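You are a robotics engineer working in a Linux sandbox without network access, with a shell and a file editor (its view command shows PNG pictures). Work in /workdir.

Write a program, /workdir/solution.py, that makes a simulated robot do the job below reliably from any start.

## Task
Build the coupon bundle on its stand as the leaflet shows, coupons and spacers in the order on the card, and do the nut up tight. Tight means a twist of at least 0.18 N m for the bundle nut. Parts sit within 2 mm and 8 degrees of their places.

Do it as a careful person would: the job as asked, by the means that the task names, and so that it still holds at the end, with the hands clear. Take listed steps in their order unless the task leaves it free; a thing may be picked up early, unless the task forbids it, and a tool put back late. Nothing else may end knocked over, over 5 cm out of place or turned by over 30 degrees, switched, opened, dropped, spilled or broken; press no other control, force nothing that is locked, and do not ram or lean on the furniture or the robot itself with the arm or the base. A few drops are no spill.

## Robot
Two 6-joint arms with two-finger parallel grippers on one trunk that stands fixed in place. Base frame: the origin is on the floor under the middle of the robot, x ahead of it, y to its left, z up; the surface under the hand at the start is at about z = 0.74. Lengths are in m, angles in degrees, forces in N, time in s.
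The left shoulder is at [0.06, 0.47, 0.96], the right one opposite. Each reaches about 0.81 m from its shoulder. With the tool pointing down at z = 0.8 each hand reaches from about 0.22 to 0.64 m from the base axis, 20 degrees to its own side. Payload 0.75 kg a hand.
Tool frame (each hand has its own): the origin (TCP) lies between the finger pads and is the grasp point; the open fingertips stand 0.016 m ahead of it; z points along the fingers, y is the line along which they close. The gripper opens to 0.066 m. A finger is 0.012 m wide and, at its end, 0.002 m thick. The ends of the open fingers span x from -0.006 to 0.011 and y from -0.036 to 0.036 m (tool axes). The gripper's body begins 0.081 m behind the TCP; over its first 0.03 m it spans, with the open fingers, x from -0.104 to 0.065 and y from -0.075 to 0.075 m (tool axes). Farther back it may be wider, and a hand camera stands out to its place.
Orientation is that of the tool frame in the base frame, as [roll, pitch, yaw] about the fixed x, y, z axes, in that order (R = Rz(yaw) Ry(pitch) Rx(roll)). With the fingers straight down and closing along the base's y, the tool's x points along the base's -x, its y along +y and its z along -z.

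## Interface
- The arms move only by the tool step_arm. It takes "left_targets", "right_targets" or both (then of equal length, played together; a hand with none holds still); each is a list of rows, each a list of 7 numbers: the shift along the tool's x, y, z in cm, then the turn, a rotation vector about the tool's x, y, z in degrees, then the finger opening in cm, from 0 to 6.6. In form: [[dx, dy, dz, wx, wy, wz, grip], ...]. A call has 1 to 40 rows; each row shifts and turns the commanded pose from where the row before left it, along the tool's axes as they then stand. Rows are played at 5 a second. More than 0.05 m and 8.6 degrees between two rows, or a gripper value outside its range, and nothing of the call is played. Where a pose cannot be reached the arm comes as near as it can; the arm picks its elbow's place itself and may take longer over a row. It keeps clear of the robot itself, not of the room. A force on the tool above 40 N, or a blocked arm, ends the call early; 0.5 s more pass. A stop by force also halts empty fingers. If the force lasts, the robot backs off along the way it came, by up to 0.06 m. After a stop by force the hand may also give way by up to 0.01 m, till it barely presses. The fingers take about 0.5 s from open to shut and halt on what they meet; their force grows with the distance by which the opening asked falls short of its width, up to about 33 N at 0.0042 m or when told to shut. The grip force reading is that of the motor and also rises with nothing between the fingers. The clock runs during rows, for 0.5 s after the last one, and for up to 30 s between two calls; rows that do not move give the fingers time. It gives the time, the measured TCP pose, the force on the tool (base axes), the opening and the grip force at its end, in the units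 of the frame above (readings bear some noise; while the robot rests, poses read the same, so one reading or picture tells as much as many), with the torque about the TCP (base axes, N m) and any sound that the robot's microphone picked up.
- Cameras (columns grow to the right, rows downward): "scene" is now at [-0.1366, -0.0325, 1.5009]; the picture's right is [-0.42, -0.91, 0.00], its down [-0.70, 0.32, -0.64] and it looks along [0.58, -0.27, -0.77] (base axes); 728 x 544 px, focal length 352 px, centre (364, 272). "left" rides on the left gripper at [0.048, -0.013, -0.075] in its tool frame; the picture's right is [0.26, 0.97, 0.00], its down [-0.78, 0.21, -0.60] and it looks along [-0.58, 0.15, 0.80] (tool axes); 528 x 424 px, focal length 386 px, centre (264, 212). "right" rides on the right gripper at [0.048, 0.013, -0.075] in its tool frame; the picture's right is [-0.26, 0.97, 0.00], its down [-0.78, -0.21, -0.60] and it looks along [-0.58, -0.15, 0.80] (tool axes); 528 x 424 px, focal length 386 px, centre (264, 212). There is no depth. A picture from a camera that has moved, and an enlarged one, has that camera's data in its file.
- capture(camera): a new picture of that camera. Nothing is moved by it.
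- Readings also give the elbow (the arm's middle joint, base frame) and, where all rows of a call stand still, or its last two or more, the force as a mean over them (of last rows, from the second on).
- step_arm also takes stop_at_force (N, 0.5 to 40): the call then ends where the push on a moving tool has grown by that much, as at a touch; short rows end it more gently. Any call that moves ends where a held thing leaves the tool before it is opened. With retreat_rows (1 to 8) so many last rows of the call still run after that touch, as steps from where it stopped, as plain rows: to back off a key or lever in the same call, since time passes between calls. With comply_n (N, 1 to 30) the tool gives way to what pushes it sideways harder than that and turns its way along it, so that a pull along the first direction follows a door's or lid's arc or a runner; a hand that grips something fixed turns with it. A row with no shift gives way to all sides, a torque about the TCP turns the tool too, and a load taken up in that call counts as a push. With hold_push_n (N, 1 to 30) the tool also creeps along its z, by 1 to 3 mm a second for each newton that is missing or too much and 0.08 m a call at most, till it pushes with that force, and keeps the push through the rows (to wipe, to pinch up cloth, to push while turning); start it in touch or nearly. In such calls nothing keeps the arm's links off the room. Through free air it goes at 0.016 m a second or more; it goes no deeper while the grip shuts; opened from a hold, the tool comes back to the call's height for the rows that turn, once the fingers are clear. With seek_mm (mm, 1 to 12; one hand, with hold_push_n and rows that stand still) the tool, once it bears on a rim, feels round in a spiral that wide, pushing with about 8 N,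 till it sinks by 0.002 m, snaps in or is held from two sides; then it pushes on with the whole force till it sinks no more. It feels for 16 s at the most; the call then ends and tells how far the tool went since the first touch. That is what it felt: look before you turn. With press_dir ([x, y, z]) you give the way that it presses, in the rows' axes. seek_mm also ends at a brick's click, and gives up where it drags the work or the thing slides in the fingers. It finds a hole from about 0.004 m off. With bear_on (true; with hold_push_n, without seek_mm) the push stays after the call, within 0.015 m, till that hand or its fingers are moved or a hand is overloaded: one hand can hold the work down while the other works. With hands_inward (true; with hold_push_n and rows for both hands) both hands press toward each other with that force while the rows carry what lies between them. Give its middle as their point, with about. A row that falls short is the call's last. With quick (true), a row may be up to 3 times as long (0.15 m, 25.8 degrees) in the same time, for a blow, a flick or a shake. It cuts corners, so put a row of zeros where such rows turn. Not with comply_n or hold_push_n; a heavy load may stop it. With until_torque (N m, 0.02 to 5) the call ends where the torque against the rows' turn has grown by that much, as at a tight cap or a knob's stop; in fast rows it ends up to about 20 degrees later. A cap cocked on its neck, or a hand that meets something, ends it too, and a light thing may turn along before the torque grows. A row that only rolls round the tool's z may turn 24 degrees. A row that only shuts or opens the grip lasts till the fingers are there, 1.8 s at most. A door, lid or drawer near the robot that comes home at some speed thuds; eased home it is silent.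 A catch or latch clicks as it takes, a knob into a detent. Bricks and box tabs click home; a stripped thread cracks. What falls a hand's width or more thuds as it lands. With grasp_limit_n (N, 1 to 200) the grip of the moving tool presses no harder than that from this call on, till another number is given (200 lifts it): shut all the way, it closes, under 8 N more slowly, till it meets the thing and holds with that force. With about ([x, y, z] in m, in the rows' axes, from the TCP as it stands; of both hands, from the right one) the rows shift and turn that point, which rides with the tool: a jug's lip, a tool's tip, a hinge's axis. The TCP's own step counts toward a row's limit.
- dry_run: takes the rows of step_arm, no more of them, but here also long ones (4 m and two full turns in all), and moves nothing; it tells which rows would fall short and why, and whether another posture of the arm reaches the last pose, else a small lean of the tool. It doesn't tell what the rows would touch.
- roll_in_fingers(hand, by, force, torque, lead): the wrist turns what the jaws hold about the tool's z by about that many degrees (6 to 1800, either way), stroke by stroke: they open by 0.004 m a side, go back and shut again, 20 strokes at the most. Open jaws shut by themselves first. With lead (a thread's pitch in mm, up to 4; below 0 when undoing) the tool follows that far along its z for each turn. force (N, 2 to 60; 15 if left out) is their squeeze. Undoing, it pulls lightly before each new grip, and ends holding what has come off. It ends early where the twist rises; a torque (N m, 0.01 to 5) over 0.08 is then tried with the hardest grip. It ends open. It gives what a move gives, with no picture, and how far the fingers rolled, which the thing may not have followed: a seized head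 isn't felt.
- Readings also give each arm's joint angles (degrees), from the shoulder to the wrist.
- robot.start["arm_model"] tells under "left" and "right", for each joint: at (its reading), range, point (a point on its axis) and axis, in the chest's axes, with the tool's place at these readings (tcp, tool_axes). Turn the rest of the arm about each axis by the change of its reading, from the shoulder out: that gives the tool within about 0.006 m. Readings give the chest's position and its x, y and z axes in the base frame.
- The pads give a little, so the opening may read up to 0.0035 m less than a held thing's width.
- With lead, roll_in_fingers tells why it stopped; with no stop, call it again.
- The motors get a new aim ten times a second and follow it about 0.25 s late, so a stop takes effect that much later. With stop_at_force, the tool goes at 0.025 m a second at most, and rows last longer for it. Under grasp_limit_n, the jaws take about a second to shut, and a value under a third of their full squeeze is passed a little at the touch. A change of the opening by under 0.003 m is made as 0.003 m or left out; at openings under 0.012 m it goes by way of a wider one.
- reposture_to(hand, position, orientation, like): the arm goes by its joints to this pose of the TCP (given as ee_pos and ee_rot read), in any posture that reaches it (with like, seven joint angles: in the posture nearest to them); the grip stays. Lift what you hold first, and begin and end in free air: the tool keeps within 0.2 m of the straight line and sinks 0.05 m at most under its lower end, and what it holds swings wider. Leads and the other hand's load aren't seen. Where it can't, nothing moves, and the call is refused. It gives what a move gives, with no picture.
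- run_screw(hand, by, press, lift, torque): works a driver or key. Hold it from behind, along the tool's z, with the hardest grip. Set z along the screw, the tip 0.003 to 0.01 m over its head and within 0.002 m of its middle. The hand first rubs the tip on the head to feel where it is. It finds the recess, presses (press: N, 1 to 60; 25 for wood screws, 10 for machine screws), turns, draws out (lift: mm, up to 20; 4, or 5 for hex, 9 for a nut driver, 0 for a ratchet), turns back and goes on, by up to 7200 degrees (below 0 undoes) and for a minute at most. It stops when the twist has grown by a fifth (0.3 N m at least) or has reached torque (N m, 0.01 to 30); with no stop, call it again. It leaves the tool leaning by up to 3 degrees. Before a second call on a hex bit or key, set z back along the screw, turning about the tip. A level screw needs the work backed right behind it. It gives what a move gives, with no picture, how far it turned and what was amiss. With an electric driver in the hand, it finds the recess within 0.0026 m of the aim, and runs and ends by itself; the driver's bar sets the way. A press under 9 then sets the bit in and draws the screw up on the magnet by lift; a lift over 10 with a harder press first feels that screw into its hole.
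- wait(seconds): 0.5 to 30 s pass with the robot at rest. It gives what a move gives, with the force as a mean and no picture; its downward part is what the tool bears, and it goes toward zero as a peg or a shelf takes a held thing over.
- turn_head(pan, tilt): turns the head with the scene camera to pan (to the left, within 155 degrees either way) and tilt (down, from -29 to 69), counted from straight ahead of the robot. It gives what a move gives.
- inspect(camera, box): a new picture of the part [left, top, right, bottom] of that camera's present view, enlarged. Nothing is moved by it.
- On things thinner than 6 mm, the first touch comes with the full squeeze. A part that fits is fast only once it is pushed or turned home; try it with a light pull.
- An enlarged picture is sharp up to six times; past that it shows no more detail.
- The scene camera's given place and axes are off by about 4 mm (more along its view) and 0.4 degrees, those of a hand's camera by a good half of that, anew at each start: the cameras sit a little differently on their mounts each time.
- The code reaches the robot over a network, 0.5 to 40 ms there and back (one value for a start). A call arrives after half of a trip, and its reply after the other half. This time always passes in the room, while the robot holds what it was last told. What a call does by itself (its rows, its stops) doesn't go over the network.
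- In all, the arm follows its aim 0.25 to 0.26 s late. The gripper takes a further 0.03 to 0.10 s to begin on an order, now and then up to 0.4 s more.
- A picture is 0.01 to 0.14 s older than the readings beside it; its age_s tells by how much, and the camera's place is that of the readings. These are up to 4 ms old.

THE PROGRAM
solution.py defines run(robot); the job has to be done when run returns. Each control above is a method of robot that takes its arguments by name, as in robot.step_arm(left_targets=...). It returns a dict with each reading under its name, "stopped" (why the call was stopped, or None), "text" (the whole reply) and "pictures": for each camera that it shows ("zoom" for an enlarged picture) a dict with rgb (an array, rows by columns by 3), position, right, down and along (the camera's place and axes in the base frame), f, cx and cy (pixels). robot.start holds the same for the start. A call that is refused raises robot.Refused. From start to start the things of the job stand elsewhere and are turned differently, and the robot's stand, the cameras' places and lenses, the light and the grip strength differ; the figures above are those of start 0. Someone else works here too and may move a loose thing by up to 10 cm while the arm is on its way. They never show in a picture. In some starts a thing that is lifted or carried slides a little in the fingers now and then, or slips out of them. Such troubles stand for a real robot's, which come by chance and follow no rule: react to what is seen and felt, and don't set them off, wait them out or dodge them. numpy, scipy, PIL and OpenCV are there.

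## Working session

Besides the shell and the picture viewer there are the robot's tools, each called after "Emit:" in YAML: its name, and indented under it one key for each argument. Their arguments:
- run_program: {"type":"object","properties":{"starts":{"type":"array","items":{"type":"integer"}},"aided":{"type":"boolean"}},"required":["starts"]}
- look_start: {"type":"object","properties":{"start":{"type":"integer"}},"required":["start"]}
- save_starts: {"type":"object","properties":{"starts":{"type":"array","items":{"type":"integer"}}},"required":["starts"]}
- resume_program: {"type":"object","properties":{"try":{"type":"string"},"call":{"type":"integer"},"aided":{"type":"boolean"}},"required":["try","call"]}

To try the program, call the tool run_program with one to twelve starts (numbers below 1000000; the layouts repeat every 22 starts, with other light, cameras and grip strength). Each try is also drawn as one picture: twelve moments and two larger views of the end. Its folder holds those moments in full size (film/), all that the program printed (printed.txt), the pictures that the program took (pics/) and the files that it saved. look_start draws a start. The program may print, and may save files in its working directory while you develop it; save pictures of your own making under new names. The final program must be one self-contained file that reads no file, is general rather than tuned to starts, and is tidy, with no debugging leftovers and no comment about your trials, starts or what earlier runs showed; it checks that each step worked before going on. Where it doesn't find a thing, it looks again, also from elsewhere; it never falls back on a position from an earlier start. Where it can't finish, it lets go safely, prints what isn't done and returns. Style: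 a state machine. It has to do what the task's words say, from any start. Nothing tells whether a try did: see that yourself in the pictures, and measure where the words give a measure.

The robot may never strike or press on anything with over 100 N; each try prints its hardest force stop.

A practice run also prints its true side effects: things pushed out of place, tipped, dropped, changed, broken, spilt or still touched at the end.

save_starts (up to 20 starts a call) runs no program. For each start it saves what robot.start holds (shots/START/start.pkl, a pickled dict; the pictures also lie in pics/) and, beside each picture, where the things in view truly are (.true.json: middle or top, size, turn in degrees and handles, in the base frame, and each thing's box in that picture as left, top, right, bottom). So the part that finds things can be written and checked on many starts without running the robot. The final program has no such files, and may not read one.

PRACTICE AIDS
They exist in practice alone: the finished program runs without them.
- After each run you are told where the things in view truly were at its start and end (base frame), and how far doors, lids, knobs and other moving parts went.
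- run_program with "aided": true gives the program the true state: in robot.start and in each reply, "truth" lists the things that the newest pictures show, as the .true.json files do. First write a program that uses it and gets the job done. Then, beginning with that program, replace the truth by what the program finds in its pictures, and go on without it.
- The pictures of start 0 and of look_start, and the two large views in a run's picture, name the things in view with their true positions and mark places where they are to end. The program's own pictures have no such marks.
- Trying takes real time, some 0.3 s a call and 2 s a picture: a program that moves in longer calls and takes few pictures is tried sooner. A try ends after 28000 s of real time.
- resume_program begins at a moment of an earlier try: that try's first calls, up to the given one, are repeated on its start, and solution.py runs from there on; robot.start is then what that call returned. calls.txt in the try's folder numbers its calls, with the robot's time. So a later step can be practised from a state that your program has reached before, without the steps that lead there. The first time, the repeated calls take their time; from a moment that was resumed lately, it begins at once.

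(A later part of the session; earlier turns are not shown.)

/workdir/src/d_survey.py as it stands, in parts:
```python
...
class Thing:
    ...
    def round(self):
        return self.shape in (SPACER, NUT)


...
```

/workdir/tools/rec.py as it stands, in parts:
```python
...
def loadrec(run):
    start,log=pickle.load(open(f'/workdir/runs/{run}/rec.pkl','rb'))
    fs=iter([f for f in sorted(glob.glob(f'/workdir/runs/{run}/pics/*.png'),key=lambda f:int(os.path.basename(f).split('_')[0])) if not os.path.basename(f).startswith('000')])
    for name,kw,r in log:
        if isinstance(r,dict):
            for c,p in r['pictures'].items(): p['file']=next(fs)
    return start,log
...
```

Emit:
run_program:
  starts: [51,55,57,58,59,60,62,63,64,65,66]
  aided: false

```text
start 51: the program ran to its end; ended at 813 s after 513 calls; force stops 0; side effects: none; picture: runs/029_start51/film.png
truly, at the start (base frame, m): coupon stand middle [0.335, 0.129, 0.798], turned -30.0 degrees; end plate middle [0.616, 0.242, 0.756], turned 10.0 degrees; plastic spacer middle [0.396, -0.171, 0.744], turned 21.0 degrees; copper coupon middle [0.53, 0.271, 0.756], turned 11.0 degrees; brass spacer middle [0.435, -0.091, 0.744], turned -150.0 degrees; bronze coupon middle [0.592, 0.372, 0.756], turned 13.0 degrees; brass spacer middle [0.458, 0.148, 0.744], turned 63.0 degrees; brass coupon middle [0.521, 0.314, 0.756], turned 10.0 degrees; plastic spacer middle [0.553, 0.025, 0.744], turned 46.0 degrees; blued steel coupon middle [0.608, 0.286, 0.756], turned 12.0 degrees; cast iron coupon middle [0.538, 0.227, 0.756], turned 9.0 degrees; steel spacer middle [0.589, -0.05, 0.744], turned 170.0 degrees; aluminium coupon middle [0.6, 0.329, 0.756], turned 11.0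 degrees; end plate middle [0.513, 0.357, 0.756], turned 12.0 degrees; bundle nut middle [0.397, -0.232, 0.747], turned -70.0 degrees; spacer board middle [0.51, -0.1, 0.743], turned -90.0 degrees
truly, at the end (base frame, m): coupon stand middle [0.292, -0.002, 0.798], turned -92.0 degrees; end plate middle [0.292, -0.002, 0.76], turned 88.0 degrees; copper coupon middle [0.292, -0.002, 0.772], turned 88.0 degrees; bronze coupon middle [0.292, -0.002, 0.783], turned -92.0 degrees; brass spacer middle [0.292, -0.002, 0.788], turned 116.0 degrees; brass coupon middle [0.292, -0.002, 0.794], turned 88.0 degrees; blued steel coupon middle [0.292, -0.002, 0.805], turned 88.0 degrees; cast iron coupon middle [0.292, -0.002, 0.816], turned 88.0 degrees; aluminium coupon middle [0.292, -0.002, 0.827], turned 88.0 degrees; end plate middle [0.292, -0.002, 0.839], turned 87.0 degrees; bundle nut middle [0.292, -0.002, 0.848], turned -141.0 degrees
stack 15 cpu 72 wall 1799

start 55: the program ran to its end; ended at 1115 s after 801 calls; force stops 1, the hardest at 40 N; side effects: cb nut is still touched; picture: runs/029_start55/film.png
truly, at the start (base frame, m): coupon stand middle [0.343, -0.216, 0.798], turned 133.0 degrees; end plate middle [0.448, 0.216, 0.756], turned -23.0 degrees; plastic spacer middle [0.475, -0.03, 0.744], turned -12.0 degrees; copper coupon middle [0.39, 0.287, 0.756], turned -22.0 degrees; brass spacer middle [0.342, -0.013, 0.744], turned 147.0 degrees; bronze coupon middle [0.497, 0.339, 0.756], turned -20.0 degrees; brass spacer middle [0.534, 0.063, 0.744], turned 180.0 degrees; brass coupon middle [0.406, 0.328, 0.756], turned -23.0 degrees; plastic spacer middle [0.572, 0.069, 0.744], turned 140.0 degrees; blued steel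 coupon middle [0.464, 0.257, 0.756], turned -21.0 degrees; steel spacer middle [0.477, 0.124, 0.744], turned -25.0 degrees; cast iron coupon middle [0.373, 0.246, 0.756], turned -24.0 degrees; steel spacer middle [0.553, -0.316, 0.744], turned 157.0 degrees; aluminium coupon middle [0.48, 0.298, 0.756], turned -22.0 degrees; plastic spacer middle [0.625, 0.069, 0.744], turned 114.0 degrees; end plate middle [0.422, 0.369, 0.756], turned -21.0 degrees
truly, at the end (base frame, m): coupon stand middle [0.233, 0.018, 0.798], turned -135.0 degrees; end plate middle [0.233, 0.018, 0.76], turned 44.0 degrees; copper coupon middle [0.233, 0.018, 0.771], turned 45.0 degrees; bronze coupon middle [0.233, 0.017, 0.782], turned -135.0 degrees; brass coupon middle [0.233, 0.017, 0.793], turned -135.0 degrees; blued steel coupon middle [0.233, 0.018, 0.804], turned 43.0 degrees; cast iron coupon middle [0.233, 0.018, 0.815], turned 43.0 degrees; end plate middle [0.232, 0.017, 0.838], turned -136.0 degrees; bundle nut middle [0.233, 0.018, 0.854], turned -44.0 degrees; ribbed board middle [0.435, 0.293, 0.747], turned -112.0 degrees; spacer board middle [0.51, -0.15, 0.743], turned -90.0 degrees
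722 run_down: the nut was missed
774 check_nut: the nut is not on the stud
848 look_around: the right arm stopped: stopped in row 2 (left hand): the force on the tool passed its limit at 40 N (the readi
903 examine: the nut is not where it was seen
944 fetch_stand: the stand is not where it was seen
986 fetch_stand: the stand is not where it was seen
1030 fetch_stand: the stand is not where it was seen
1070 fetch_stand: the stand is not where it was seen
1110 fetch_stand: the stand is not where it was seen
Not done: the stand is not where it was seen. Not on the stand: -. The nut is not known to be tight.
stack 15 cpu 252 wall 4012

start 57: the program ran to its end; ended at 812 s after 507 calls; force stops 0; side effects: none; picture: runs/029_start57/film.png
truly, at the start (base frame, m): coupon stand middle [0.384, -0.024, 0.798], turned -53.0 degrees; end plate middle [0.447, 0.226, 0.756], turned -10.0 degrees; plastic spacer middle [0.535, -0.028, 0.744], turned -73.0 degrees; copper coupon middle [0.375, 0.282, 0.756], turned -9.0 degrees; brass spacer middle [0.469, 0.133, 0.744], turned 83.0 degrees; bronze coupon middle [0.468, 0.357, 0.756], turned -7.0 degrees; brass spacer middle [0.418, -0.207, 0.744], turned 1.0 degrees; brass coupon middle [0.382, 0.326, 0.756], turned -10.0 degrees; blued steel coupon middle [0.454, 0.27, 0.756], turned -8.0 degrees; steel spacer middle [0.625, 0.086, 0.744], turned -30.0 degrees; cast iron coupon middle [0.368, 0.239, 0.756], turned -11.0 degrees; aluminium coupon middle [0.461, 0.313, 0.756], turned -9.0 degrees; plastic spacer middle [0.373, -0.259, 0.744], turned 133.0 degrees; end plate middle [0.389, 0.369, 0.756], turned -8.0 degrees; bundle nut middle [0.401, -0.378, 0.747], turned -6.0 degrees; ribbed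 board middle [0.418, 0.298, 0.747], turned -99.0 degrees
truly, at the end (base frame, m): coupon stand middle [0.327, 0.002, 0.798], turned -95.0 degrees; end plate middle [0.327, 0.003, 0.76], turned 85.0 degrees; copper coupon middle [0.327, 0.003, 0.772], turned 85.0 degrees; brass spacer middle [0.327, 0.003, 0.777], turned 121.0 degrees; bronze coupon middle [0.327, 0.003, 0.783], turned -95.0 degrees; brass coupon middle [0.327, 0.003, 0.794], turned 85.0 degrees; blued steel coupon middle [0.327, 0.002, 0.805], turned 85.0 degrees; steel spacer middle [0.327, 0.003, 0.811], turned 9.0 degrees; cast iron coupon middle [0.327, 0.002, 0.816], turned 85.0 degrees; aluminium coupon middle [0.327, 0.002, 0.827], turned 85.0 degrees; end plate middle [0.327, 0.002, 0.839], turned 84.0 degrees; bundle nut middle [0.327, 0.002, 0.848], turned -46.0 degrees; ribbed board middle [0.418, 0.298, 0.747], turned -99.0 degrees
stack 15 cpu 73 wall 1913

start 58: the program ran to its end; ended at 954 s after 599 calls; force stops 0; side effects: none; picture: runs/029_start58/film.png
truly, at the start (base frame, m): coupon stand middle [0.536, 0.01, 0.798], turned 99.0 degrees; end plate middle [0.447, 0.083, 0.756], turned 1.0 degrees; plastic spacer middle [0.508, -0.134, 0.75], turned 143.0 degrees; copper coupon middle [0.366, 0.124, 0.756], turned 2.0 degrees; brass spacer middle [0.624, -0.188, 0.744], turned -169.0 degrees; bronze coupon middle [0.443, 0.215, 0.756], turned 4.0 degrees; brass spacer middle [0.488, -0.193, 0.75], turned -23.0 degrees; brass coupon middle [0.364, 0.168, 0.756], turned 1.0 degrees; plastic spacer middle [0.589, -0.25, 0.744], turned 68.0 degrees; blued steel coupon middle [0.446, 0.127, 0.756], turned 3.0 degrees; steel spacer middle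 [0.599, 0.11, 0.744], turned 4.0 degrees; cast iron coupon middle [0.368, 0.08, 0.756], turned 0.0 degrees; steel spacer middle [0.473, -0.047, 0.744], turned 123.0 degrees; aluminium coupon middle [0.444, 0.171, 0.756], turned 2.0 degrees; plastic spacer middle [0.661, 0.081, 0.744], turned -17.0 degrees; end plate middle [0.363, 0.212, 0.756], turned 3.0 degrees
truly, at the end (base frame, m): coupon stand middle [0.255, 0.004, 0.798], turned -90.0 degrees; end plate middle [0.255, 0.004, 0.76], turned 90.0 degrees; copper coupon middle [0.256, 0.004, 0.772], turned 90.0 degrees; bronze coupon middle [0.256, 0.005, 0.783], turned 90.0 degrees; brass coupon middle [0.255, 0.005, 0.794], turned 90.0 degrees; blued steel coupon middle [0.255, 0.005, 0.805], turned 90.0 degrees; steel spacer middle [0.255, 0.004, 0.822], turned 21.0 degrees; cast iron coupon middle [0.255, 0.005, 0.816], turned 88.0 degrees; steel spacer middle [0.255, 0.005, 0.811], turned 66.0 degrees; aluminium coupon middle [0.255, 0.004, 0.827], turned 88.0 degrees; plastic spacer middle [0.255, 0.004, 0.799], turned 21.0 degrees; end plate middle [0.255, 0.004, 0.839], turned 88.0 degrees; bundle nut middle [0.255, 0.004, 0.848], turned -110.0 degrees
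stack 15 cpu 83 wall 2458

start 59: the program ran to its end; ended at 881 s after 548 calls; force stops 0; side effects: none; picture: runs/029_start59/film.png
truly, at the start (base frame, m): coupon stand middle [0.543, 0.05, 0.798], turned -43.0 degrees; end plate middle [0.412, 0.216, 0.756], turned -30.0 degrees; plastic spacer middle [0.356, 0.001, 0.744], turned -152.0 degrees; copper coupon middle [0.364, 0.294, 0.756], turned -29.0 degrees; brass spacer middle [0.57, -0.168, 0.75], turned -77.0 degrees; bronze coupon middle [0.476, 0.332, 0.756], turned -27.0 degrees; brass spacer middle [0.486, 0.146, 0.744], turned 123.0 degrees; brass coupon middle [0.385, 0.332, 0.756], turned -30.0 degrees; blued steel coupon middle [0.434, 0.255, 0.756], turned -28.0 degrees; steel spacer middle [0.625, -0.173, 0.744], turned 87.0 degrees; cast iron coupon middle [0.342, 0.255, 0.756], turned -31.0 degrees; aluminium coupon middle [0.455, 0.293, 0.756], turned -29.0 degrees; plastic spacer middle [0.305, -0.155, 0.744], turned -174.0 degrees; end plate middle [0.406, 0.371, 0.756], turned -28.0 degrees; bundle nut middle [0.318, -0.337, 0.747], turned 160.0 degrees; ribbed board middle [0.409, 0.294, 0.747], turned -119.0 degrees
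truly, at the end (base frame, m): coupon stand middle [0.256, -0.002, 0.798], turned -95.0 degrees; end plate middle [0.256, -0.002, 0.76], turned 85.0 degrees; copper coupon middle [0.256, -0.002, 0.772], turned 85.0 degrees; bronze coupon middle [0.256, -0.002, 0.783], turned -94.0 degrees; brass spacer middle [0.256, -0.002, 0.777], turned 153.0 degrees; brass coupon middle [0.256, -0.002, 0.794], turned -95.0 degrees; blued steel coupon middle [0.256, -0.002, 0.805], turned 85.0 degrees; cast iron coupon middle [0.256, -0.002, 0.816], turned 85.0 degrees; aluminium coupon middle [0.256, -0.002, 0.827], turned -95.0 degrees; end plate middle [0.256, -0.002, 0.839], turned -96.0 degrees; bundle nut middle [0.256, -0.002, 0.848], turned 76.0 degrees; ribbed board middle [0.409, 0.294, 0.747], turned -119.0 degrees
stack 15 cpu 82 wall 2134

start 60: the program ran to its end; ended at 872 s after 551 calls; force stops 0; side effects: none; picture: runs/029_start60/film.png
truly, at the start (base frame, m): coupon stand middle [0.395, -0.091, 0.798], turned -92.0 degrees; end plate middle [0.545, 0.097, 0.756], turned 6.0 degrees; plastic spacer middle [0.621, -0.306, 0.744], turned 40.0 degrees; copper coupon middle [0.46, 0.131, 0.756], turned 7.0 degrees; brass spacer middle [0.561, -0.102, 0.744], turned -161.0 degrees; bronze coupon middle [0.528, 0.228, 0.756], turned 9.0 degrees; brass spacer middle [0.49, -0.248, 0.75], turned -38.0 degrees; brass coupon middle [0.455, 0.174, 0.756], turned 6.0 degrees; plastic spacer middle [0.355, -0.343, 0.744], turned 125.0 degrees; blued steel coupon middle [0.54, 0.141, 0.756], turned 8.0 degrees; steel spacer middle [0.535, -0.05, 0.744], turned 73.0 degrees; cast iron coupon middle [0.466, 0.087, 0.756], turned 5.0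 degrees; steel spacer middle [0.478, -0.123, 0.744], turned -177.0 degrees; aluminium coupon middle [0.534, 0.185, 0.756], turned 7.0 degrees; plastic spacer middle [0.644, -0.085, 0.744], turned -179.0 degrees; end plate middle [0.449, 0.218, 0.756], turned 8.0 degrees
truly, at the end (base frame, m): coupon stand middle [0.29, 0.003, 0.798], turned -93.0 degrees; end plate middle [0.289, 0.003, 0.839], turned 84.0 degrees; copper coupon middle [0.29, 0.003, 0.772], turned 87.0 degrees; bronze coupon middle [0.29, 0.003, 0.783], turned 87.0 degrees; brass coupon middle [0.29, 0.003, 0.794], turned 87.0 degrees; blued steel coupon middle [0.29, 0.003, 0.805], turned 86.0 degrees; cast iron coupon middle [0.29, 0.003, 0.816], turned 85.0 degrees; aluminium coupon middle [0.289, 0.003, 0.827], turned 86.0 degrees; end plate middle [0.289, 0.003, 0.76], turned 86.0 degrees; bundle nut middle [0.29, 0.003, 0.848], turned -83.0 degrees
364 examine: the white spacer is not where it was seen
stack 15 cpu 85 wall 1912

start 62: the program ran to its end; ended at 855 s after 517 calls; force stops 0; side effects: none; picture: runs/029_start62/film.png
truly, at the start (base frame, m): coupon stand middle [0.553, -0.196, 0.798], turned -47.0 degrees; end plate middle [0.51, -0.034, 0.756], turned -4.0 degrees; plastic spacer middle [0.688, -0.274, 0.744], turned 131.0 degrees; copper coupon middle [0.433, 0.015, 0.756], turned -3.0 degrees; brass spacer middle [0.422, -0.313, 0.744], turned 137.0 degrees; bronze coupon middle [0.518, 0.098, 0.756], turned -1.0 degrees; brass spacer middle [0.65, -0.251, 0.744], turned -134.0 degrees; brass coupon middle [0.436, 0.059, 0.756], turned -4.0 degrees; plastic spacer middle [0.511, -0.429, 0.75], turned -124.0 degrees; blued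 steel coupon middle [0.513, 0.01, 0.756], turned -2.0 degrees; steel spacer middle [0.284, -0.403, 0.744], turned -69.0 degrees; cast iron coupon middle [0.43, -0.029, 0.756], turned -5.0 degrees; steel spacer middle [0.368, -0.356, 0.744], turned -106.0 degrees; aluminium coupon middle [0.516, 0.054, 0.756], turned -3.0 degrees; end plate middle [0.438, 0.103, 0.756], turned -2.0 degrees; bundle nut middle [0.382, -0.181, 0.747], turned 130.0 degrees
truly, at the end (base frame, m): coupon stand middle [0.272, 0.0, 0.798], turned -95.0 degrees; end plate middle [0.272, 0.0, 0.839], turned -95.0 degrees; copper coupon middle [0.272, 0.001, 0.772], turned 86.0 degrees; bronze coupon middle [0.272, 0.0, 0.783], turned 86.0 degrees; brass coupon middle [0.272, 0.001, 0.794], turned 86.0 degrees; blued steel coupon middle [0.272, 0.001, 0.805], turned 86.0 degrees; cast iron coupon middle [0.272, 0.001, 0.816], turned -96.0 degrees; aluminium coupon middle [0.272, 0.0, 0.827], turned 84.0 degrees; end plate middle [0.272, 0.0, 0.76], turned 85.0 degrees; bundle nut middle [0.272, 0.0, 0.848], turned 42.0 degrees
196 pick: the left arm stopped: stopped in row 6 (left hand): the held thing left the tool; the commanded pose is now th
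stack 15 cpu 79 wall 1899

start 63: the program ran to its end; ended at 1387 s after 933 calls; force stops 0; side effects: none; picture: runs/029_start63/film.png
truly, at the start (base frame, m): coupon stand middle [0.578, 0.021, 0.798], turned -73.0 degrees; end plate middle [0.6, 0.147, 0.756], turned 9.0 degrees; plastic spacer middle [0.489, -0.273, 0.75], turned 131.0 degrees; copper coupon middle [0.513, 0.176, 0.756], turned 10.0 degrees; brass spacer middle [0.587, -0.234, 0.744], turned -131.0 degrees; bronze coupon middle [0.577, 0.277, 0.756], turned 12.0 degrees; brass coupon middle [0.506, 0.219, 0.756], turned 9.0 degrees; plastic spacer middle [0.439, -0.044, 0.744], turned 1.0 degrees; blued steel coupon middle [0.592, 0.19, 0.756], turned 11.0 degrees; steel spacer middle [0.666, -0.119, 0.744], turned -158.0 degrees; cast iron coupon middle [0.521, 0.133, 0.756], turned 8.0 degrees; steel spacer middle [0.552, -0.056, 0.744], turned 120.0 degrees; aluminium coupon middle [0.584, 0.233, 0.756], turned 10.0 degrees; plastic spacer middle [0.359, -0.202, 0.744], turned -109.0 degrees; end plate middle [0.498, 0.262, 0.756], turned 11.0 degrees; bundle nut middle [0.505, 0.008, 0.747], turned 94.0 degrees
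truly, at the end (base frame, m): coupon stand middle [0.293, 0.002, 0.798], turned -90.0 degrees; end plate middle [0.293, 0.002, 0.838], turned -88.0 degrees; copper coupon middle [0.293, 0.002, 0.771], turned 90.0 degrees; bronze coupon middle [0.293, 0.002, 0.782], turned 90.0 degrees; brass coupon middle [0.293, 0.002, 0.793], turned 90.0 degrees; blued steel coupon middle [0.293, 0.002, 0.804], turned 90.0 degrees; cast iron coupon middle [0.293, 0.002, 0.815], turned 90.0 degrees; aluminium coupon middle [0.293, 0.002, 0.826], turned 89.0 degrees; end plate middle [0.293, 0.002, 0.76], turned 90.0 degrees; bundle nut middle [0.293, 0.002, 0.853], turned -86.0 degrees
193 pick: the white spacer was missed
834 run_down: the nut was missed
855 check_nut: the nut is not on the stud
  return _methods._mean(a, axis=axis, dtype=dtype,
  ret = um.true_divide(
939 look_around: no nut is found within reach
1017 look_around: no nut is found within reach
1088 look_around: no nut is found within reach
1158 look_around: no nut is found within reach
1228 look_around: no nut is found within reach
1304 look_around: no nut is found within reach
1382 look_around: no nut is found within reach
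Not done: no nut is found within reach. Not on the stand: -. The nut is not known to be tight.
stack 15 cpu 209 wall 2471

start 64: the program ran to its end; ended at 846 s after 505 calls; force stops 0; side effects: none; picture: runs/029_start64/film.png
truly, at the start (base frame, m): coupon stand middle [0.448, -0.173, 0.798], turned -163.0 degrees; end plate middle [0.484, -0.03, 0.756], turned -15.0 degrees; copper coupon middle [0.417, 0.032, 0.756], turned -14.0 degrees; brass spacer middle [0.611, -0.327, 0.744], turned 6.0 degrees; bronze coupon middle [0.516, 0.098, 0.756], turned -12.0 degrees; brass spacer middle [0.524, -0.192, 0.744], turned 99.0 degrees; brass coupon middle [0.428, 0.075, 0.756], turned -15.0 degrees; plastic spacer middle [0.41, -0.352, 0.744], turned 161.0 degrees; blued steel coupon middle [0.495, 0.013, 0.756], turned -13.0 degrees; steel spacer middle [0.613, -0.111, 0.744], turned 55.0 degrees; cast iron coupon middle [0.407, -0.011, 0.756], turned -16.0 degrees; steel spacer middle [0.651, -0.258, 0.744], turned -29.0 degrees; aluminium coupon middle [0.505, 0.056, 0.756], turned -14.0 degrees; plastic spacer middle [0.651, -0.406, 0.744], turned 79.0 degrees; end plate middle [0.438, 0.117, 0.756], turned -13.0 degrees; bundle nut middle [0.611, -0.632, 0.747], turned 42.0 degrees
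truly, at the end (base frame, m): coupon stand middle [0.284, -0.008, 0.798], turned -95.0 degrees; end plate middle [0.284, -0.008, 0.839], turned -95.0 degrees; copper coupon middle [0.284, -0.008, 0.772], turned 85.0 degrees; bronze coupon middle [0.284, -0.007, 0.783], turned 85.0 degrees; brass coupon middle [0.284, -0.008, 0.794], turned 86.0 degrees; blued steel coupon middle [0.284, -0.008, 0.805], turned -95.0 degrees; cast iron coupon middle [0.284, -0.008, 0.816], turned -95.0 degrees; aluminium coupon middle [0.284, -0.008, 0.827], turned 85.0 degrees; end plate middle [0.284, -0.007, 0.76], turned 85.0 degrees; bundle nut middle [0.284, -0.008, 0.848], turned 4.0 degrees; spacer board middle [0.51, -0.4, 0.743], turned -90.0 degrees
stack 15 cpu 82 wall 1938

start 65: the program ran to its end; ended at 1077 s after 737 calls; force stops 1, the hardest at 42 N; side effects: none; picture: runs/029_start65/film.png
truly, at the start (base frame, m): coupon stand middle [0.48, 0.004, 0.798], turned 96.0 degrees; end plate middle [0.474, 0.099, 0.756], turned -10.0 degrees; plastic spacer middle [0.336, -0.08, 0.744], turned -95.0 degrees; copper coupon middle [0.402, 0.155, 0.756], turned -9.0 degrees; brass spacer middle [0.374, -0.041, 0.744], turned -171.0 degrees; bronze coupon middle [0.495, 0.229, 0.756], turned -7.0 degrees; brass spacer middle [0.324, -0.176, 0.744], turned -48.0 degrees; brass coupon middle [0.409, 0.198, 0.756], turned -10.0 degrees; plastic spacer middle [0.585, -0.242, 0.75], turned -113.0 degrees; blued steel coupon middle [0.481, 0.142, 0.756], turned -8.0 degrees; cast iron coupon middle [0.395, 0.112, 0.756], turned -11.0 degrees; aluminium coupon middle [0.488, 0.186, 0.756], turned -9.0 degrees; plastic spacer middle [0.583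, -0.071, 0.744], turned -146.0 degrees; end plate middle [0.416, 0.242, 0.756], turned -8.0 degrees; bundle nut middle [0.593, 0.02, 0.747], turned 24.0 degrees; ribbed board middle [0.445, 0.17, 0.747], turned -99.0 degrees
truly, at the end (base frame, m): coupon stand middle [0.271, -0.006, 0.798], turned -92.0 degrees; end plate middle [0.27, -0.006, 0.76], turned 88.0 degrees; copper coupon middle [0.271, -0.006, 0.771], turned 88.0 degrees; bronze coupon middle [0.271, -0.006, 0.782], turned 88.0 degrees; brass spacer middle [0.271, -0.006, 0.788], turned -96.0 degrees; brass coupon middle [0.271, -0.006, 0.793], turned 88.0 degrees; plastic spacer middle [0.271, -0.006, 0.832], turned -112.0 degrees; blued steel coupon middle [0.271, -0.006, 0.804], turned 88.0 degrees; steel spacer middle [0.271, -0.006, 0.81], turned 156.0 degrees; cast iron coupon middle [0.271, -0.006, 0.815], turned 88.0 degrees; steel spacer middle [0.271, -0.006, 0.821], turned 160.0 degrees; aluminium coupon middle [0.271, -0.006, 0.826], turned 88.0 degrees; plastic spacer middle [0.271, -0.006, 0.799], turned 179.0 degrees; end plate middle [0.271, -0.006, 0.838], turned 88.0 degrees; bundle nut middle [0.271, -0.006, 0.853], turned 112.0 degrees; ribbed board middle [0.445, 0.17, 0.747], turned -99.0 degrees
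583 look_around: no grey spacer is found
837 run_down: the nut was missed
867 check_nut: the left arm stopped: stopped in row 3 (left hand): the force on the tool passed its limit at 42 N (the readin
929 run_down: the nut was missed
965 run_down: the nut was missed
987 run_down: the nut was missed
1009 run_down: the nut was missed
1030 run_down: the nut was missed
1052 run_down: the nut was missed
1074 run_down: the nut was missed
Not done: the nut was missed. Not on the stand: -. The nut is not known to be tight.
stack 15 cpu 153 wall 2091

start 66: the program ran to its end; ended at 987 s after 616 calls; force stops 0; side effects: none; picture: runs/029_start66/film.png
truly, at the start (base frame, m): coupon stand middle [0.556, -0.143, 0.798], turned -96.0 degrees; end plate middle [0.502, -0.029, 0.756], turned -21.0 degrees; plastic spacer middle [0.528, -0.273, 0.744], turned 36.0 degrees; copper coupon middle [0.441, 0.039, 0.756], turned -20.0 degrees; brass spacer middle [0.599, -0.239, 0.744], turned -172.0 degrees; bronze coupon middle [0.546, 0.095, 0.756], turned -18.0 degrees; brass spacer middle [0.344, -0.391, 0.75], turned -78.0 degrees; brass coupon middle [0.456, 0.08, 0.756], turned -21.0 degrees; blued steel coupon middle [0.517, 0.012, 0.756], turned -19.0 degrees; cast iron coupon middle [0.426, -0.002, 0.756], turned -22.0 degrees; steel spacer middle [0.6, -0.328, 0.744], turned -131.0 degrees; aluminium coupon middle [0.531, 0.053, 0.756], turned -20.0 degrees; plastic spacer middle [0.572, -0.434, 0.744], turned 132.0 degrees; end plate middle [0.471, 0.122, 0.756], turned -19.0 degrees; bundle nut middle [0.529, -0.631, 0.747], turned -117.0 degrees; spacer board middle [0.383, -0.333, 0.743], turned -125.0 degrees
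truly, at the end (base frame, m): coupon stand middle [0.274, -0.009, 0.798], turned -96.0 degrees; end plate middle [0.274, -0.009, 0.839], turned -97.0 degrees; copper coupon middle [0.274, -0.009, 0.772], turned 84.0 degrees; bronze coupon middle [0.274, -0.009, 0.783], turned 83.0 degrees; brass coupon middle [0.274, -0.009, 0.794], turned 84.0 degrees; blued steel coupon middle [0.274, -0.009, 0.805], turned -97.0 degrees; cast iron coupon middle [0.274, -0.009, 0.816], turned -97.0 degrees; aluminium coupon middle [0.274, -0.009, 0.827], turned 83.0 degrees; end plate middle [0.274, -0.009, 0.76], turned 84.0 degrees; bundle nut middle [0.274, -0.009, 0.848], turned -170.0 degrees; spacer board middle [0.383, -0.333, 0.743], turned -126.0 degrees
42 fetch_stand: the right arm stopped: stopped in row 7 (right hand): the held thing left the tool; the commanded pose is now 
182 examine: the red end plate is not where it was seen
389 pick: the gold spacer was missed
stack 15 cpu 115 wall 2331
```

```bash
cd /workdir; head -12 /tmp/mem.txt; for s in 55 63 65; do echo == $s; awk '/examine nut/{f=1} f' runs/029_start$s/notes.txt | head -50 | cut -c1-170; done
```

```text
Mem:            3984         369        3157          13         694        3615
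USER       PID %CPU %MEM    VSZ   RSS TTY      STAT START   TIME COMMAND
root         1  0.3  0.3  65972 13608 ?        S<Ll 15:22   1:32 /process_api --firecracker-init --addr 0.0.0.0:2024 --max-ws-buffer-size 32768 --bloc
agent      446  0.0  0.1   6152  5164 ?        Ss   15:22   0:00 bash /dev/fd/3
Mem:            3984         340        3251          13         629        3644
USER       PID %CPU %MEM    VSZ   RSS TTY      STAT START   TIME COMMAND
root         1  0.3  0.3  65972 13608 ?        S<Ll 15:22   1:32 /process_api --firecracker-init --addr 0.0.0.0:2024 --max-ws-buffer-size 32768 --bloc
agent      446  0.0  0.1   6152  5164 ?        Ss   15:22   0:00 bash /dev/fd/3
Mem:            3984        1370        2281          13         568        2614
USER       PID %CPU %MEM    VSZ   RSS TTY      STAT START   TIME COMMAND
== 55
 662.3 #417 examine nut left [0.461, 0.041, 0.74] lean 0 cost 1.8 
 667.1 #419    fit find_part<examine NUT 0.62 245 [ 4.4  0.3  0.   0.   0.4 -5. ]
 667.1 #419 pick 
 669.2 #420    settle left True 0 [-0.3 -0.2 -0.9]
 672.4 #423    settle left True 2 [-0.1  1.4 -0.7]
 672.4 #423    settle left True 0 [-0.1  1.4 -0.7]
 673.5 #424    fingers left 18.1 24.0
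 675.3 #425 align 
 678.7 #428    fit find_held<align NUT 0.63 203 [-1.3 -0.  -0.1 -0.2  0.3 -0.6]
 678.7 #429    fit find_stand<align bundle 0.57 479 [-0.1  0.3  0.3  0.1 -0.  -0.2]
 678.7 #429 thread 
 686.3 #434    settle left True 3 [ 0.4 -0.7  0.4]
 688.0 #435    height [ -0.2   0.6 109.3   0.   -0.1  -0. ]
 688.0 #435 start_nut 
 689.3 #436 run_down 
 691.4 #438    settle left True 1 [-0.5  0.6 -0.2]
 693.1 #440    fit grip_nut<run_down NUT 0.63 246 [-0.1 -0.4  0.1 -0.2 -0.1 -0.3]
 720.9 #445    settle left False 5 [ -9.2   4.6 -12.1]
 722.1 #446    fingers left 0 21.3
 722.1 #446 SETBACK the nut was missed
 722.1 #446 recover 
 727.1 #448 survey 
 732.1 #459     0 parts [] stand [0.238, 0.024] -136 bias [0.64 7.11]
 732.1 #459 fetch_stand 
 732.1 #459    stand [0.238, 0.024] -136 [-0.4  0.1 -0.1 -0.8  0.1  5.3] [-0.2  0.  -0.2  2.2 -2.8  2.6]
 732.1 #459 meet_stand 
 739.5 #461    fit find_stand<sight_stand bundle 0.0 0 [0. 0. 0. 0. 0. 0.]
 745.0 #464    fit find_stand<sight_stand bundle 0.95 9 [-0.6 -1.   0.   0.1  0.1  0.6]
 754.4 #467    fit find_stand<sight_stand bundle 0.72 120 [ 0.6  3.6 -1.2  0.5 -0.1 -0.1]
 754.4 #467    stand [0.238, 0.024] -135 [-0.2  0.1 -0.1 -1.   0.   5.8] [-0.2 -0.  -0.1  2.2 -2.8  2.4]
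 754.4 #467 choose 
 754.4 #467 check_nut 
 764.2 #469    fit find_stand<find_on_stud bundle 0.0 0 [ 4.8 -0.3  0.   0.   0.   0. ]
 764.2 #469    fit find_on_stud<check_nut NUT 0.0 0 [-0.3 -0.4  0.   0.   0.   0. ]
 770.7 #471    fit find_stand<find_on_stud bundle 0.0 0 [0. 0. 0. 0. 0. 0.]
 770.7 #471    fit find_on_stud<check_nut NUT 0.0 0 [0. 0. 0. 0. 0. 0.]
 773.5 #473    fit find_stand<find_on_stud bundle 0.0 0 [0. 0. 0. 0. 0. 0.]
 773.5 #473    fit find_on_stud<check_nut NUT 0.0 0 [0. 0. 0. 0. 0. 0.]
 773.5 #473 SETBACK the nut is not on the stud
 773.5 #473 recover 
 773.5 #473 survey 
 775.3 #484     0 parts [] stand [0.238, 0.024] -135 bias [0.49 6.27]
 775.3 #484 choose 
 775.3 #484 look_around 
 824.7 #526 choose 
 824.7 #526 look_around 
 847.7 #550 SETBACK the right arm stopped: stopped in row 2 (left hand): the force on the tool passed its limit at 40 N (the readings are from after the stop); the comman
 847.7 #550 recover 
 849.0 #551 survey 
 856.0 #564     0 parts [] stand [0.238, 0.024] -135 bias [-0.28 10.43]
== 63
 732.6 #447 examine nut left [0.502, 0.001, 0.74] lean 20 cost 1.6 relay
 737.4 #449    fit find_part<examine NUT 0.77 259 [ 2.6  2.3 -0.2  0.2  0.1 -1.2]
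 737.4 #449 pick 
 739.5 #450    settle left True 0 [-0.6 -0.9  0.6]
 741.2 #451    settle left True 0 [-0.9 -0.5 -0.9]
 741.2 #451    settle left True 0 [-0.9 -0.5 -0.9]
 742.9 #452    fingers left 18.1 24.8
 744.6 #453 relay 
 744.6 #454    fit find_held<relay NUT 0.81 219 [-1.9  0.1  0.5 -0.2 -0.4  0.4]
 748.6 #456    settle left True 0 [-0.5 -0.9 -0.3]
 751.4 #458 choose 
 751.4 #458 examine nut left [0.39, 0.12, 0.74] lean 0 cost 0.4 
 753.2 #460    fit find_part<examine NUT 0.69 246 [-0.7 -0.4  0.1  0.8  0.1  4.2]
 753.2 #460 pick 
 755.3 #461    settle left True 0 [ 0.3 -0.2  0.4]
 757.9 #463    settle left True 1 [-0.8 -0.1 -0.4]
 757.9 #463    settle left True 0 [-0.8 -0.1 -0.4]
 759.0 #464    fingers left 18.1 24.9
 760.8 #465 align 
 763.1 #467    fit find_held<align NUT 0.73 214 [-0.5  0.   0.2  0.1  0.   0.2]
 763.1 #468    fit find_stand<align bundle 0.76 578 [-0.1  0.7  0.1  0.3 -0.1 -0.3]
 763.1 #468 thread 
 769.7 #473    settle left True 3 [-0.1 -0.  -1.4]
 771.4 #474    height [  0.6  -0.4 108.5   0.1  -0.    0.1]
 771.4 #474 start_nut 
 772.3 #475 run_down 
 773.4 #476    settle left True 0 [-0.2 -1.1 -1.2]
 775.1 #478    fit grip_nut<run_down NUT 0.72 245 [-0.2 -0.2 -0.  -0.3  0.1  0.3]
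 801.5 #483    settle left False 5 [-1.7 -0.9 -0.6]
 802.6 #484    fingers left 0 23.1
 809.2 #486    roll 300 True j6 -175.0 F [-3.0, 5.0, 12.4] Mz 0.04 w 0.0232
 811.4 #487 run_down 
 817.3 #490    settle left False 2 [ 4.3  0.1 -4.6]
 818.5 #492    fit grip_nut<run_down NUT 0.68 249 [ 1.2 -1.   0.4  0.1 -0.4 -0. ]
 832.9 #497    settle left False 5 [  5.3  -5.7 -13.3]
 834.2 #498    fingers left 0 20.6
 834.2 #498 SETBACK the nut was missed
 834.2 #498 recover 
 837.9 #500 survey 
 843.0 #511     2 parts ['grey spacer', 'grey spacer'] stand [0.293, -0.001] -90 bias [-6.45 -8.29]
 843.0 #511 choose 
 843.0 #511 check_nut 
 853.1 #513    fit find_stand<find_on_stud bundle 0.0 0 [0. 0. 0. 0. 0. 0.]
 853.1 #513    fit find_on_stud<check_nut NUT 0.0 0 [0. 0. 0. 0. 0. 0.]
 853.9 #515    fit find_stand<find_on_stud bundle 0.0 0 [0. 0. 0. 0. 0. 0.]
 853.9 #515    fit find_on_stud<check_nut NUT 0.0 0 [0. 0. 0. 0. 0. 0.]
 854.7 #517    fit find_stand<find_on_stud bundle 0.0 0 [0. 0. 0. 0. 0. 0.]
 854.7 #517    fit find_on_stud<check_nut NUT 0.0 0 [0. 0. 0. 0. 0. 0.]
 854.7 #517 SETBACK the nut is not on the stud
 854.7 #517 recover 
== 65
 752.6 #464 examine nut left [0.59, 0.019, 0.74] lean 33 cost 3.1 relay
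 757.9 #466    fit find_part<examine NUT 0.82 249 [-0.3  1.9  1.8  0.3 -0.1  5.7]
 757.9 #466 pick 
 760.0 #467    settle left True 0 [ 0.3 -1.   0.4]
 762.6 #469    settle left True 1 [-0.8 -0.3  0.4]
 762.6 #469    settle left True 0 [-0.8 -0.3  0.4]
 763.8 #470    fingers left 18.1 23.0
 765.5 #471 relay 
 765.5 #472    fit find_held<relay NUT 0.84 195 [-1.5  0.   0.8 -0.1 -0.1  0.3]
 771.0 #474    settle left True 0 [1.8 0.1 0.4]
 775.1 #476 choose 
 775.1 #476 examine nut left [0.31, 0.28, 0.74] lean 0 cost 0.4 
 778.3 #478    fit find_part<examine NUT 0.71 246 [ 0.9 -1.5  1.  -0.2  0.4 -4.1]
 778.3 #478 pick 
 781.3 #480    settle left True 1 [ 0.4  0.6 -0.3]
 784.5 #483    settle left False 2 [-0.4 -0.3 -1.2]
 784.5 #483    settle left True 0 [-0.4 -0.3 -1.2]
 786.1 #484    fingers left 18.1 23.0
 787.8 #485 align 
 791.5 #488    fit find_held<align NUT 0.78 204 [ 0.4  0.1 -0.2 -0.5  0.2  0.2]
 791.5 #489    fit find_stand<align bundle 0.65 570 [ 0.   0.1  0.8  0.3 -0.3 -0.1]
 791.5 #489 thread 
 798.4 #494    settle left True 3 [ 0.2 -0.3  0.6]
 800.1 #495    height [  0.2   0.2 108.6  -0.1  -0.1   0.1]
 800.1 #495 start_nut 
 801.0 #496 run_down 
 803.0 #498    settle left True 1 [-0.1  0.7 -1. ]
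 804.8 #500    fit grip_nut<run_down NUT 0.73 251 [ 0.1 -0.1 -0.  -0.2  0.1 -0.3]
 836.0 #505    settle left False 5 [ -3.4  10.4 -11.1]
 837.1 #506 SETBACK the nut was missed
 837.1 #506 recover 
 842.6 #508 survey 
 847.4 #519     2 parts ['grey spacer', 'grey spacer'] stand [0.265, -0.006] -91 bias [-6.17 -8.24]
 847.4 #519 choose 
 847.4 #519 check_nut 
 861.8 #521    fit find_stand<find_on_stud bundle 0.0 0 [0. 0. 0. 0. 0. 0.]
 861.8 #521    fit find_on_stud<check_nut NUT 0.0 0 [0. 0. 0. 0. 0. 0.]
 865.5 #523    fit find_stand<find_on_stud bundle 0.0 0 [0. 0. 0. 0. 0. 0.]
 865.5 #523    fit find_on_stud<check_nut NUT 0.0 0 [0. 0. 0. 0. 0. 0.]
 866.6 #524 SETBACK the left arm stopped: stopped in row 3 (left hand): the force on the tool passed its limit at 42 N (the readings are from after the stop); the command
 866.6 #524 recover 
 868.3 #525 survey 
 874.0 #537     1 parts ['grey spacer'] stand [0.265, -0.006] -91 bias [-5.95 -8.25]
 874.0 #537 choose 
 874.0 #537 check_nut 
 886.4 #539    fit find_stand<find_on_stud bundle 0.56 1279 [ 1.7  1.4 -0.9  0.5  0.3 -0.9]
 886.4 #539    fit find_on_stud<check_nut NUT 0.84 226 [-0.6  0.3 -0.8  0.  -0.2  0.3]
 893.7 #541 run_down 
 894.9 #542    settle left True 0 [ 1.4 -0.4  1.8]
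 896.9 #544    fit grip_nut<run_down NUT 0.76 252 [-0.6 -0.5  1.2 -0.2  0.1  0.3]
```

```bash
cd /workdir; cat > tools/rj.py <<'EOF'
exec(open('/workdir/tools/rec.py').read().split("if __name__")[0])
start,log=loadrec(sys.argv[1])
for i,(name,kw,r) in enumerate(log):
    if isinstance(r,dict) and 'time' in r and float(sys.argv[2])<=r['time']<=float(sys.argv[3]):
        h='left' if 'left_targets' in kw or kw.get('hand')=='left' else 'right'
        if h+'_ee_pos' in r and name!='turn_head':
            rows=np.array(kw.get(h+'_targets',[[0]*7]))
            print(i+1,r['time'],name[:4],h[0],len(rows),rows[:,:6].sum(0).round(1).tolist(),r[h+'_ee_pos'],r[h+'_ee_rot'],r[h+'_joint angles'],r[h+'_contact_force'],r[h+'_gripper_width'],r['stopped'] or '',[l for l in r['text'].split('\n') if not l.startswith(('left_','right_','time','chest','head','truth'))])
EOF
python3 tools/rj.py 029_start55 685 723; python3 tools/rj.py 029_start63 770 835
```

```text
433 685.3 step l 2 [0.1, 0.2, -1.0, 0.6, -0.4, -0.4] [0.2488, -0.0029, 0.8793] [-179.3, -0.4, 173.6] [68.0, 35.3, 0.0, 72.4, 0.7, 71.9, 61.3] [1.2, -2.9, -0.5] 0.0238  ["left joints allow a turn about the tool's z of: [230.0, -110.0]"]
434 686.3 step l 2 [0.0, 0.1, -0.0, -0.2, -0.0, 0.0] [0.2487, -0.0028, 0.8794] [-179.3, -0.4, 173.6] [68.0, 35.3, 0.0, 72.5, 0.7, 71.9, 61.3] [2.0, -3.6, -1.7] 0.0238  ["left joints allow a turn about the tool's z of: [230.0, -110.0]"]
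435 688.0 step l 6 [0.1, 0.2, 2.5, -1.3, 0.7, -0.0] [0.2481, -0.0015, 0.868] [-179.5, -0.3, 173.6] [68.1, 35.9, 0.0, 73.6, 0.6, 70.2, 61.4] [-0.3, -0.5, 1.2] 0.0238  ["left joints allow a turn about the tool's z of: [230.0, -110.0]"]
436 689.3 step l 4 [-0.3, -0.1, 0.2, 0.4, -0.0, -0.1] [0.2483, -0.0022, 0.8655] [-179.3, -0.2, 173.6] [68.1, 36.0, 0.0, 73.9, 0.6, 69.6, 61.4] [-0.2, -0.1, 1.6] 0.0238  ["left joints allow a turn about the tool's z of: [230.0, -110.0]"]
437 690.4 step l 2 [0.0, 0.0, 0.0, 0.0, 0.0, 0.0] [0.2487, -0.003, 0.8655] [-179.1, -0.1, 173.6] [68.1, 36.0, 0.0, 73.9, 0.6, 69.3, 61.4] [0.3, 0.1, 0.1] 0.0359  ["left joints allow a turn about the tool's z of: [230.0, -110.0]"]
438 691.4 step l 2 [-0.5, -0.0, -0.6, 0.1, 0.1, -0.0] [0.2499, -0.0017, 0.8688] [-179.5, -0.7, 173.5] [67.8, 36.1, 0.0, 73.2, 0.9, 70.6, 60.9] [-0.1, 2.7, 0.4] 0.0359  ["left joints allow a turn about the tool's z of: [230.0, -110.0]"]
439 693.1 step l 10 [0.0, 0.0, 0.0, 0.0, 0.0, -210.9] [0.2524, -0.0025, 0.8689] [178.8, -0.4, -74.8] [67.4, 36.3, 0.0, 72.8, 1.3, 70.6, 172.1] [-0.1, 0.7, 0.0] 0.0359  ['left hand out of reach, approached as far as the arm can: row 6 (row 6: joint 6 at its end (1 is at the shoulder); short by 0.002 m and 11.0 degrees)', "left joints allow a turn about the tool's z of: [350.0, 0.0]"]
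441 696.4 step l 13 [-0.2, 0.3, 0.0, 0.2, 0.1, 99.5] [0.2509, 0.0012, 0.8624] [-179.9, -1.2, -170.6] [67.3, 36.3, 0.0, 74.1, 1.4, 69.8, 76.2] [0.3, -2.5, -1.4] 0.0359  ["left joints allow a turn about the tool's z of: [250.0, -100.0]"]
442 702.5 step l 28 [-0.0, -0.1, -0.1, 0.5, -0.7, 0.0] [0.2522, 0.0029, 0.8611] [-179.9, -1.4, -170.7] [67.1, 36.2, 0.0, 74.4, 1.5, 69.6, 75.8] [-0.1, -1.2, 0.2] 0.0359  ["left joints allow a turn about the tool's z of: [250.0, -100.0]"]
443 708.7 step l 28 [0.2, 0.0, -0.1, 0.4, -0.7, 0.3] [0.2427, 0.0024, 0.8607] [-179.6, -1.8, -172.0] [67.9, 35.5, 0.0, 75.8, 2.1, 68.7, 75.1] [-0.6, -4.7, -0.6] 0.036  ["left joints allow a turn about the tool's z of: [250.0, -100.0]"]
444 714.8 step l 28 [-0.9, -0.2, 0.3, -0.2, -0.5, -1.1] [0.2532, -0.0009, 0.8617] [-179.1, -0.8, -170.0] [67.3, 36.3, 0.0, 74.2, 1.1, 68.7, 76.8] [1.2, -1.3, -0.4] 0.0359  ["left joints allow a turn about the tool's z of: [250.0, -90.0]"]
445 720.9 step l 28 [0.7, 0.2, -0.2, -0.1, -0.2, 0.5] [0.2413, 0.0018, 0.8569] [-179.6, -1.5, -171.4] [68.2, 35.7, 0.0, 76.2, 1.7, 68.0, 76.1] [0.0, -4.9, -1.5] 0.036  ["left joints allow a turn about the tool's z of: [250.0, -90.0]"]
446 722.1 step l 2 [0.0, 0.0, 0.0, 0.0, 0.0, 0.0] [0.2417, 0.0022, 0.859] [-179.5, -1.5, -171.3] [68.2, 35.5, 0.0, 76.3, 1.7, 68.2, 76.2] [-1.4, -4.0, 0.3] 0.0213  ["left joints allow a turn about the tool's z of: [250.0, -90.0]"]
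474 771.4 step l 6 [-0.2, 0.0, 1.0, 0.1, -0.1, -0.2] [0.2947, 0.0068, 0.8686] [178.4, -0.5, 176.2] [63.3, 39.7, 0.0, 66.7, -0.4, 75.3, 59.5] [0.7, -0.2, 1.8] 0.0249  ["left joints allow a turn about the tool's z of: [230.0, -110.0]"]
475 772.3 step l 2 [-0.1, -0.2, -1.0, 1.3, -0.7, 0.5] [0.2944, 0.0067, 0.868] [178.5, -0.5, 176.2] [63.3, 39.7, 0.0, 66.8, -0.3, 75.1, 59.5] [1.7, -1.6, -0.3] 0.0249  ["left joints allow a turn about the tool's z of: [230.0, -110.0]"]
476 773.4 step l 2 [0.0, 0.0, 0.0, 0.0, 0.0, 0.0] [0.2947, 0.0062, 0.868] [178.6, -0.4, 175.8] [63.3, 39.7, 0.0, 66.9, -0.3, 74.9, 59.2] [1.0, -3.1, 0.0] 0.0358  ["left joints allow a turn about the tool's z of: [230.0, -110.0]"]
477 775.1 step l 10 [0.0, 0.0, 0.0, 0.0, 0.0, -209.2] [0.2941, 0.0061, 0.8661] [-180.0, 1.3, -71.3] [63.3, 39.6, 0.0, 67.3, -0.1, 74.3, 172.0] [1.0, -2.7, 0.2] 0.0358  ['left hand out of reach, approached as far as the arm can: row 6 (row 6: joint 6 at its end (1 is at the shoulder); short by 0.001 m and 9.0 degrees)', "left joints allow a turn about the tool's z of: [350.0, 0.0]"]
479 778.5 step l 13 [0.5, 0.2, -1.2, -1.1, 1.2, 96.4] [0.2891, 0.0058, 0.8764] [178.1, -1.6, -164.0] [63.2, 39.2, 0.0, 66.1, 1.3, 76.9, 78.9] [0.0, 0.8, -1.5] 0.0358  ["left joints allow a turn about the tool's z of: [250.0, -90.0]"]
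480 784.2 step l 26 [-0.0, 0.5, 1.9, -2.0, -1.1, -0.4] [0.2976, 0.0065, 0.8641] [179.2, 0.7, -163.7] [63.2, 39.5, 0.0, 68.0, -0.8, 73.2, 79.7] [1.2, -0.7, 0.3] 0.0358  ["left joints allow a turn about the tool's z of: [250.0, -90.0]"]
481 789.9 step l 26 [0.6, -0.6, -2.0, 1.4, 2.0, -0.3] [0.2869, 0.0082, 0.8726] [177.8, -2.0, -163.9] [63.2, 39.0, 0.0, 67.1, 1.6, 76.3, 78.8] [-0.2, -0.6, -1.7] 0.0358  ["left joints allow a turn about the tool's z of: [250.0, -90.0]"]
482 795.7 step l 26 [0.1, 0.5, 1.7, -1.5, -0.9, 0.1] [0.2932, 0.0086, 0.8633] [179.0, 0.0, -163.7] [63.2, 39.0, 0.0, 69.0, -0.1, 73.0, 79.5] [1.5, -2.4, -0.3] 0.0358  ["left joints allow a turn about the tool's z of: [250.0, -90.0]"]
483 801.5 step l 26 [-0.2, -0.4, 0.1, -0.1, -0.2, -0.7] [0.2932, 0.0062, 0.8685] [178.9, 0.2, -163.0] [63.4, 39.1, 0.0, 67.8, -0.3, 74.2, 80.5] [-0.4, 3.7, -0.1] 0.0358  ["left joints allow a turn about the tool's z of: [250.0, -90.0]"]
484 802.6 step l 2 [0.0, 0.0, 0.0, 0.0, 0.0, 0.0] [0.2933, 0.0059, 0.8686] [178.9, 0.2, -163.0] [63.5, 39.2, 0.0, 67.6, -0.4, 74.3, 80.5] [-1.2, 3.9, 1.8] 0.0231  ["left joints allow a turn about the tool's z of: [250.0, -90.0]"]
485 805.7 step l 13 [-0.2, 0.4, 1.7, -1.3, -1.2, 91.4] [0.2944, 0.0046, 0.8688] [178.2, 0.1, 106.1] [63.9, 38.5, 0.0, 68.8, -1.8, 72.3, -9.4] [-3.7, 8.5, 15.7] 0.0231  ["left joints allow a turn about the tool's z of: [160.0, -180.0]"]
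486 809.2 step l 26 [0.0, 0.0, 0.0, 0.0, 0.0, 300.0] [0.2961, 0.0052, 0.8656] [-178.1, -0.7, -59.4] [63.8, 38.7, 0.0, 69.2, -2.0, 71.6, -175.0] [-3.0, 5.0, 12.4] 0.0232  ['left hand out of reach, approached as far as the arm can: row 15 (row 15: joint 6 at its end (1 is at the shoulder); short by 0.001 m and 7.0 degrees)', "left joints allow a turn about the tool's z of: [0.0, -350.0]"]
487 811.4 step l 8 [0.4, -0.4, -0.9, 2.4, 2.6, -43.7] [0.2966, 0.0055, 0.8656] [-176.9, -4.5, -16.9] [65.1, 38.5, 0.0, 69.6, -5.7, 71.3, -130.0] [-3.6, 4.6, 3.8] 0.0232  ["left joints allow a turn about the tool's z of: [40.0, -300.0]"]
488 812.5 step l 2 [0.0, 0.0, 0.0, 0.0, 0.0, 0.0] [0.2981, 0.0052, 0.8645] [-176.9, -4.8, -16.8] [65.1, 38.7, 0.0, 69.6, -6.1, 70.9, -129.7] [-1.0, 1.2, 0.4] 0.0363  ["left joints allow a turn about the tool's z of: [40.0, -300.0]"]
489 814.2 step l 6 [0.0, -0.0, -0.6, -0.9, -2.2, -41.7] [0.2969, 0.0071, 0.8636] [179.9, -3.3, 24.2] [64.2, 38.7, 0.0, 69.5, -3.5, 71.6, -90.6] [-0.6, 1.4, 0.1] 0.0363  ["left joints allow a turn about the tool's z of: [80.0, -260.0]"]
490 817.3 step l 13 [0.2, -0.1, 0.2, 0.2, -0.3, -0.0] [0.2992, 0.0073, 0.8636] [179.5, -2.8, 25.5] [63.7, 38.7, 0.0, 69.5, -3.0, 71.3, -89.9] [-0.5, 0.2, 0.2] 0.0363  ["left joints allow a turn about the tool's z of: [80.0, -260.0]"]
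491 818.5 step l 3 [0.0, 0.0, 0.0, 0.0, 0.0, -60.1] [0.2992, 0.0063, 0.8636] [177.4, -0.7, 84.6] [63.7, 38.7, 0.0, 69.5, -2.8, 71.1, -30.9] [0.6, -0.8, 0.2] 0.0363  ["left joints allow a turn about the tool's z of: [140.0, -200.0]"]
493 820.4 step l 6 [0.1, 0.3, 0.4, 0.5, 0.1, -41.3] [0.3018, 0.0077, 0.8625] [177.9, 1.1, 125.9] [63.3, 38.7, 0.0, 69.7, -2.3, 70.8, 9.8] [0.7, -1.3, 0.7] 0.0363  ["left joints allow a turn about the tool's z of: [180.0, -160.0]"]
494 823.6 step l 13 [-0.1, -0.4, 0.2, 0.3, 0.3, 0.6] [0.2999, 0.0077, 0.8602] [178.0, 0.6, 125.9] [63.4, 39.2, 0.0, 69.3, -2.2, 71.3, 9.9] [-2.4, 3.2, 0.3] 0.0363  ["left joints allow a turn about the tool's z of: [180.0, -160.0]"]
495 826.7 step l 13 [0.1, 0.3, 0.4, 0.3, 0.4, -0.3] [0.2988, 0.0063, 0.8568] [178.7, 0.8, 126.3] [63.3, 39.3, 0.0, 69.8, -1.5, 70.5, 10.0] [-1.6, 0.8, -0.5] 0.0357  ["left joints allow a turn about the tool's z of: [180.0, -160.0]"]
496 829.8 step l 13 [-0.1, -0.2, 0.2, 0.3, 0.2, 0.4] [0.3007, 0.0041, 0.8566] [179.1, 0.9, 125.9] [63.1, 39.8, 0.0, 68.9, -1.0, 70.6, 9.3] [-1.5, 0.5, 3.7] 0.0361  ["left joints allow a turn about the tool's z of: [180.0, -160.0]"]
497 832.9 step l 13 [-0.4, -0.8, -0.2, 0.7, -0.3, 1.0] [0.3014, 0.0002, 0.8549] [178.9, 0.6, 125.5] [63.3, 40.9, 0.0, 67.1, -1.2, 71.6, 9.1] [-1.8, 3.2, -0.1] 0.0363  ["left joints allow a turn about the tool's z of: [180.0, -160.0]"]
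498 834.2 step l 2 [0.0, 0.0, 0.0, 0.0, 0.0, 0.0] [0.3048, -0.0016, 0.8568] [178.9, 1.3, 125.3] [63.0, 41.0, 0.0, 66.7, -1.3, 71.2, 8.7] [0.5, 0.0, 0.4] 0.0206  ["left joints allow a turn about the tool's z of: [180.0, -160.0]"]
```

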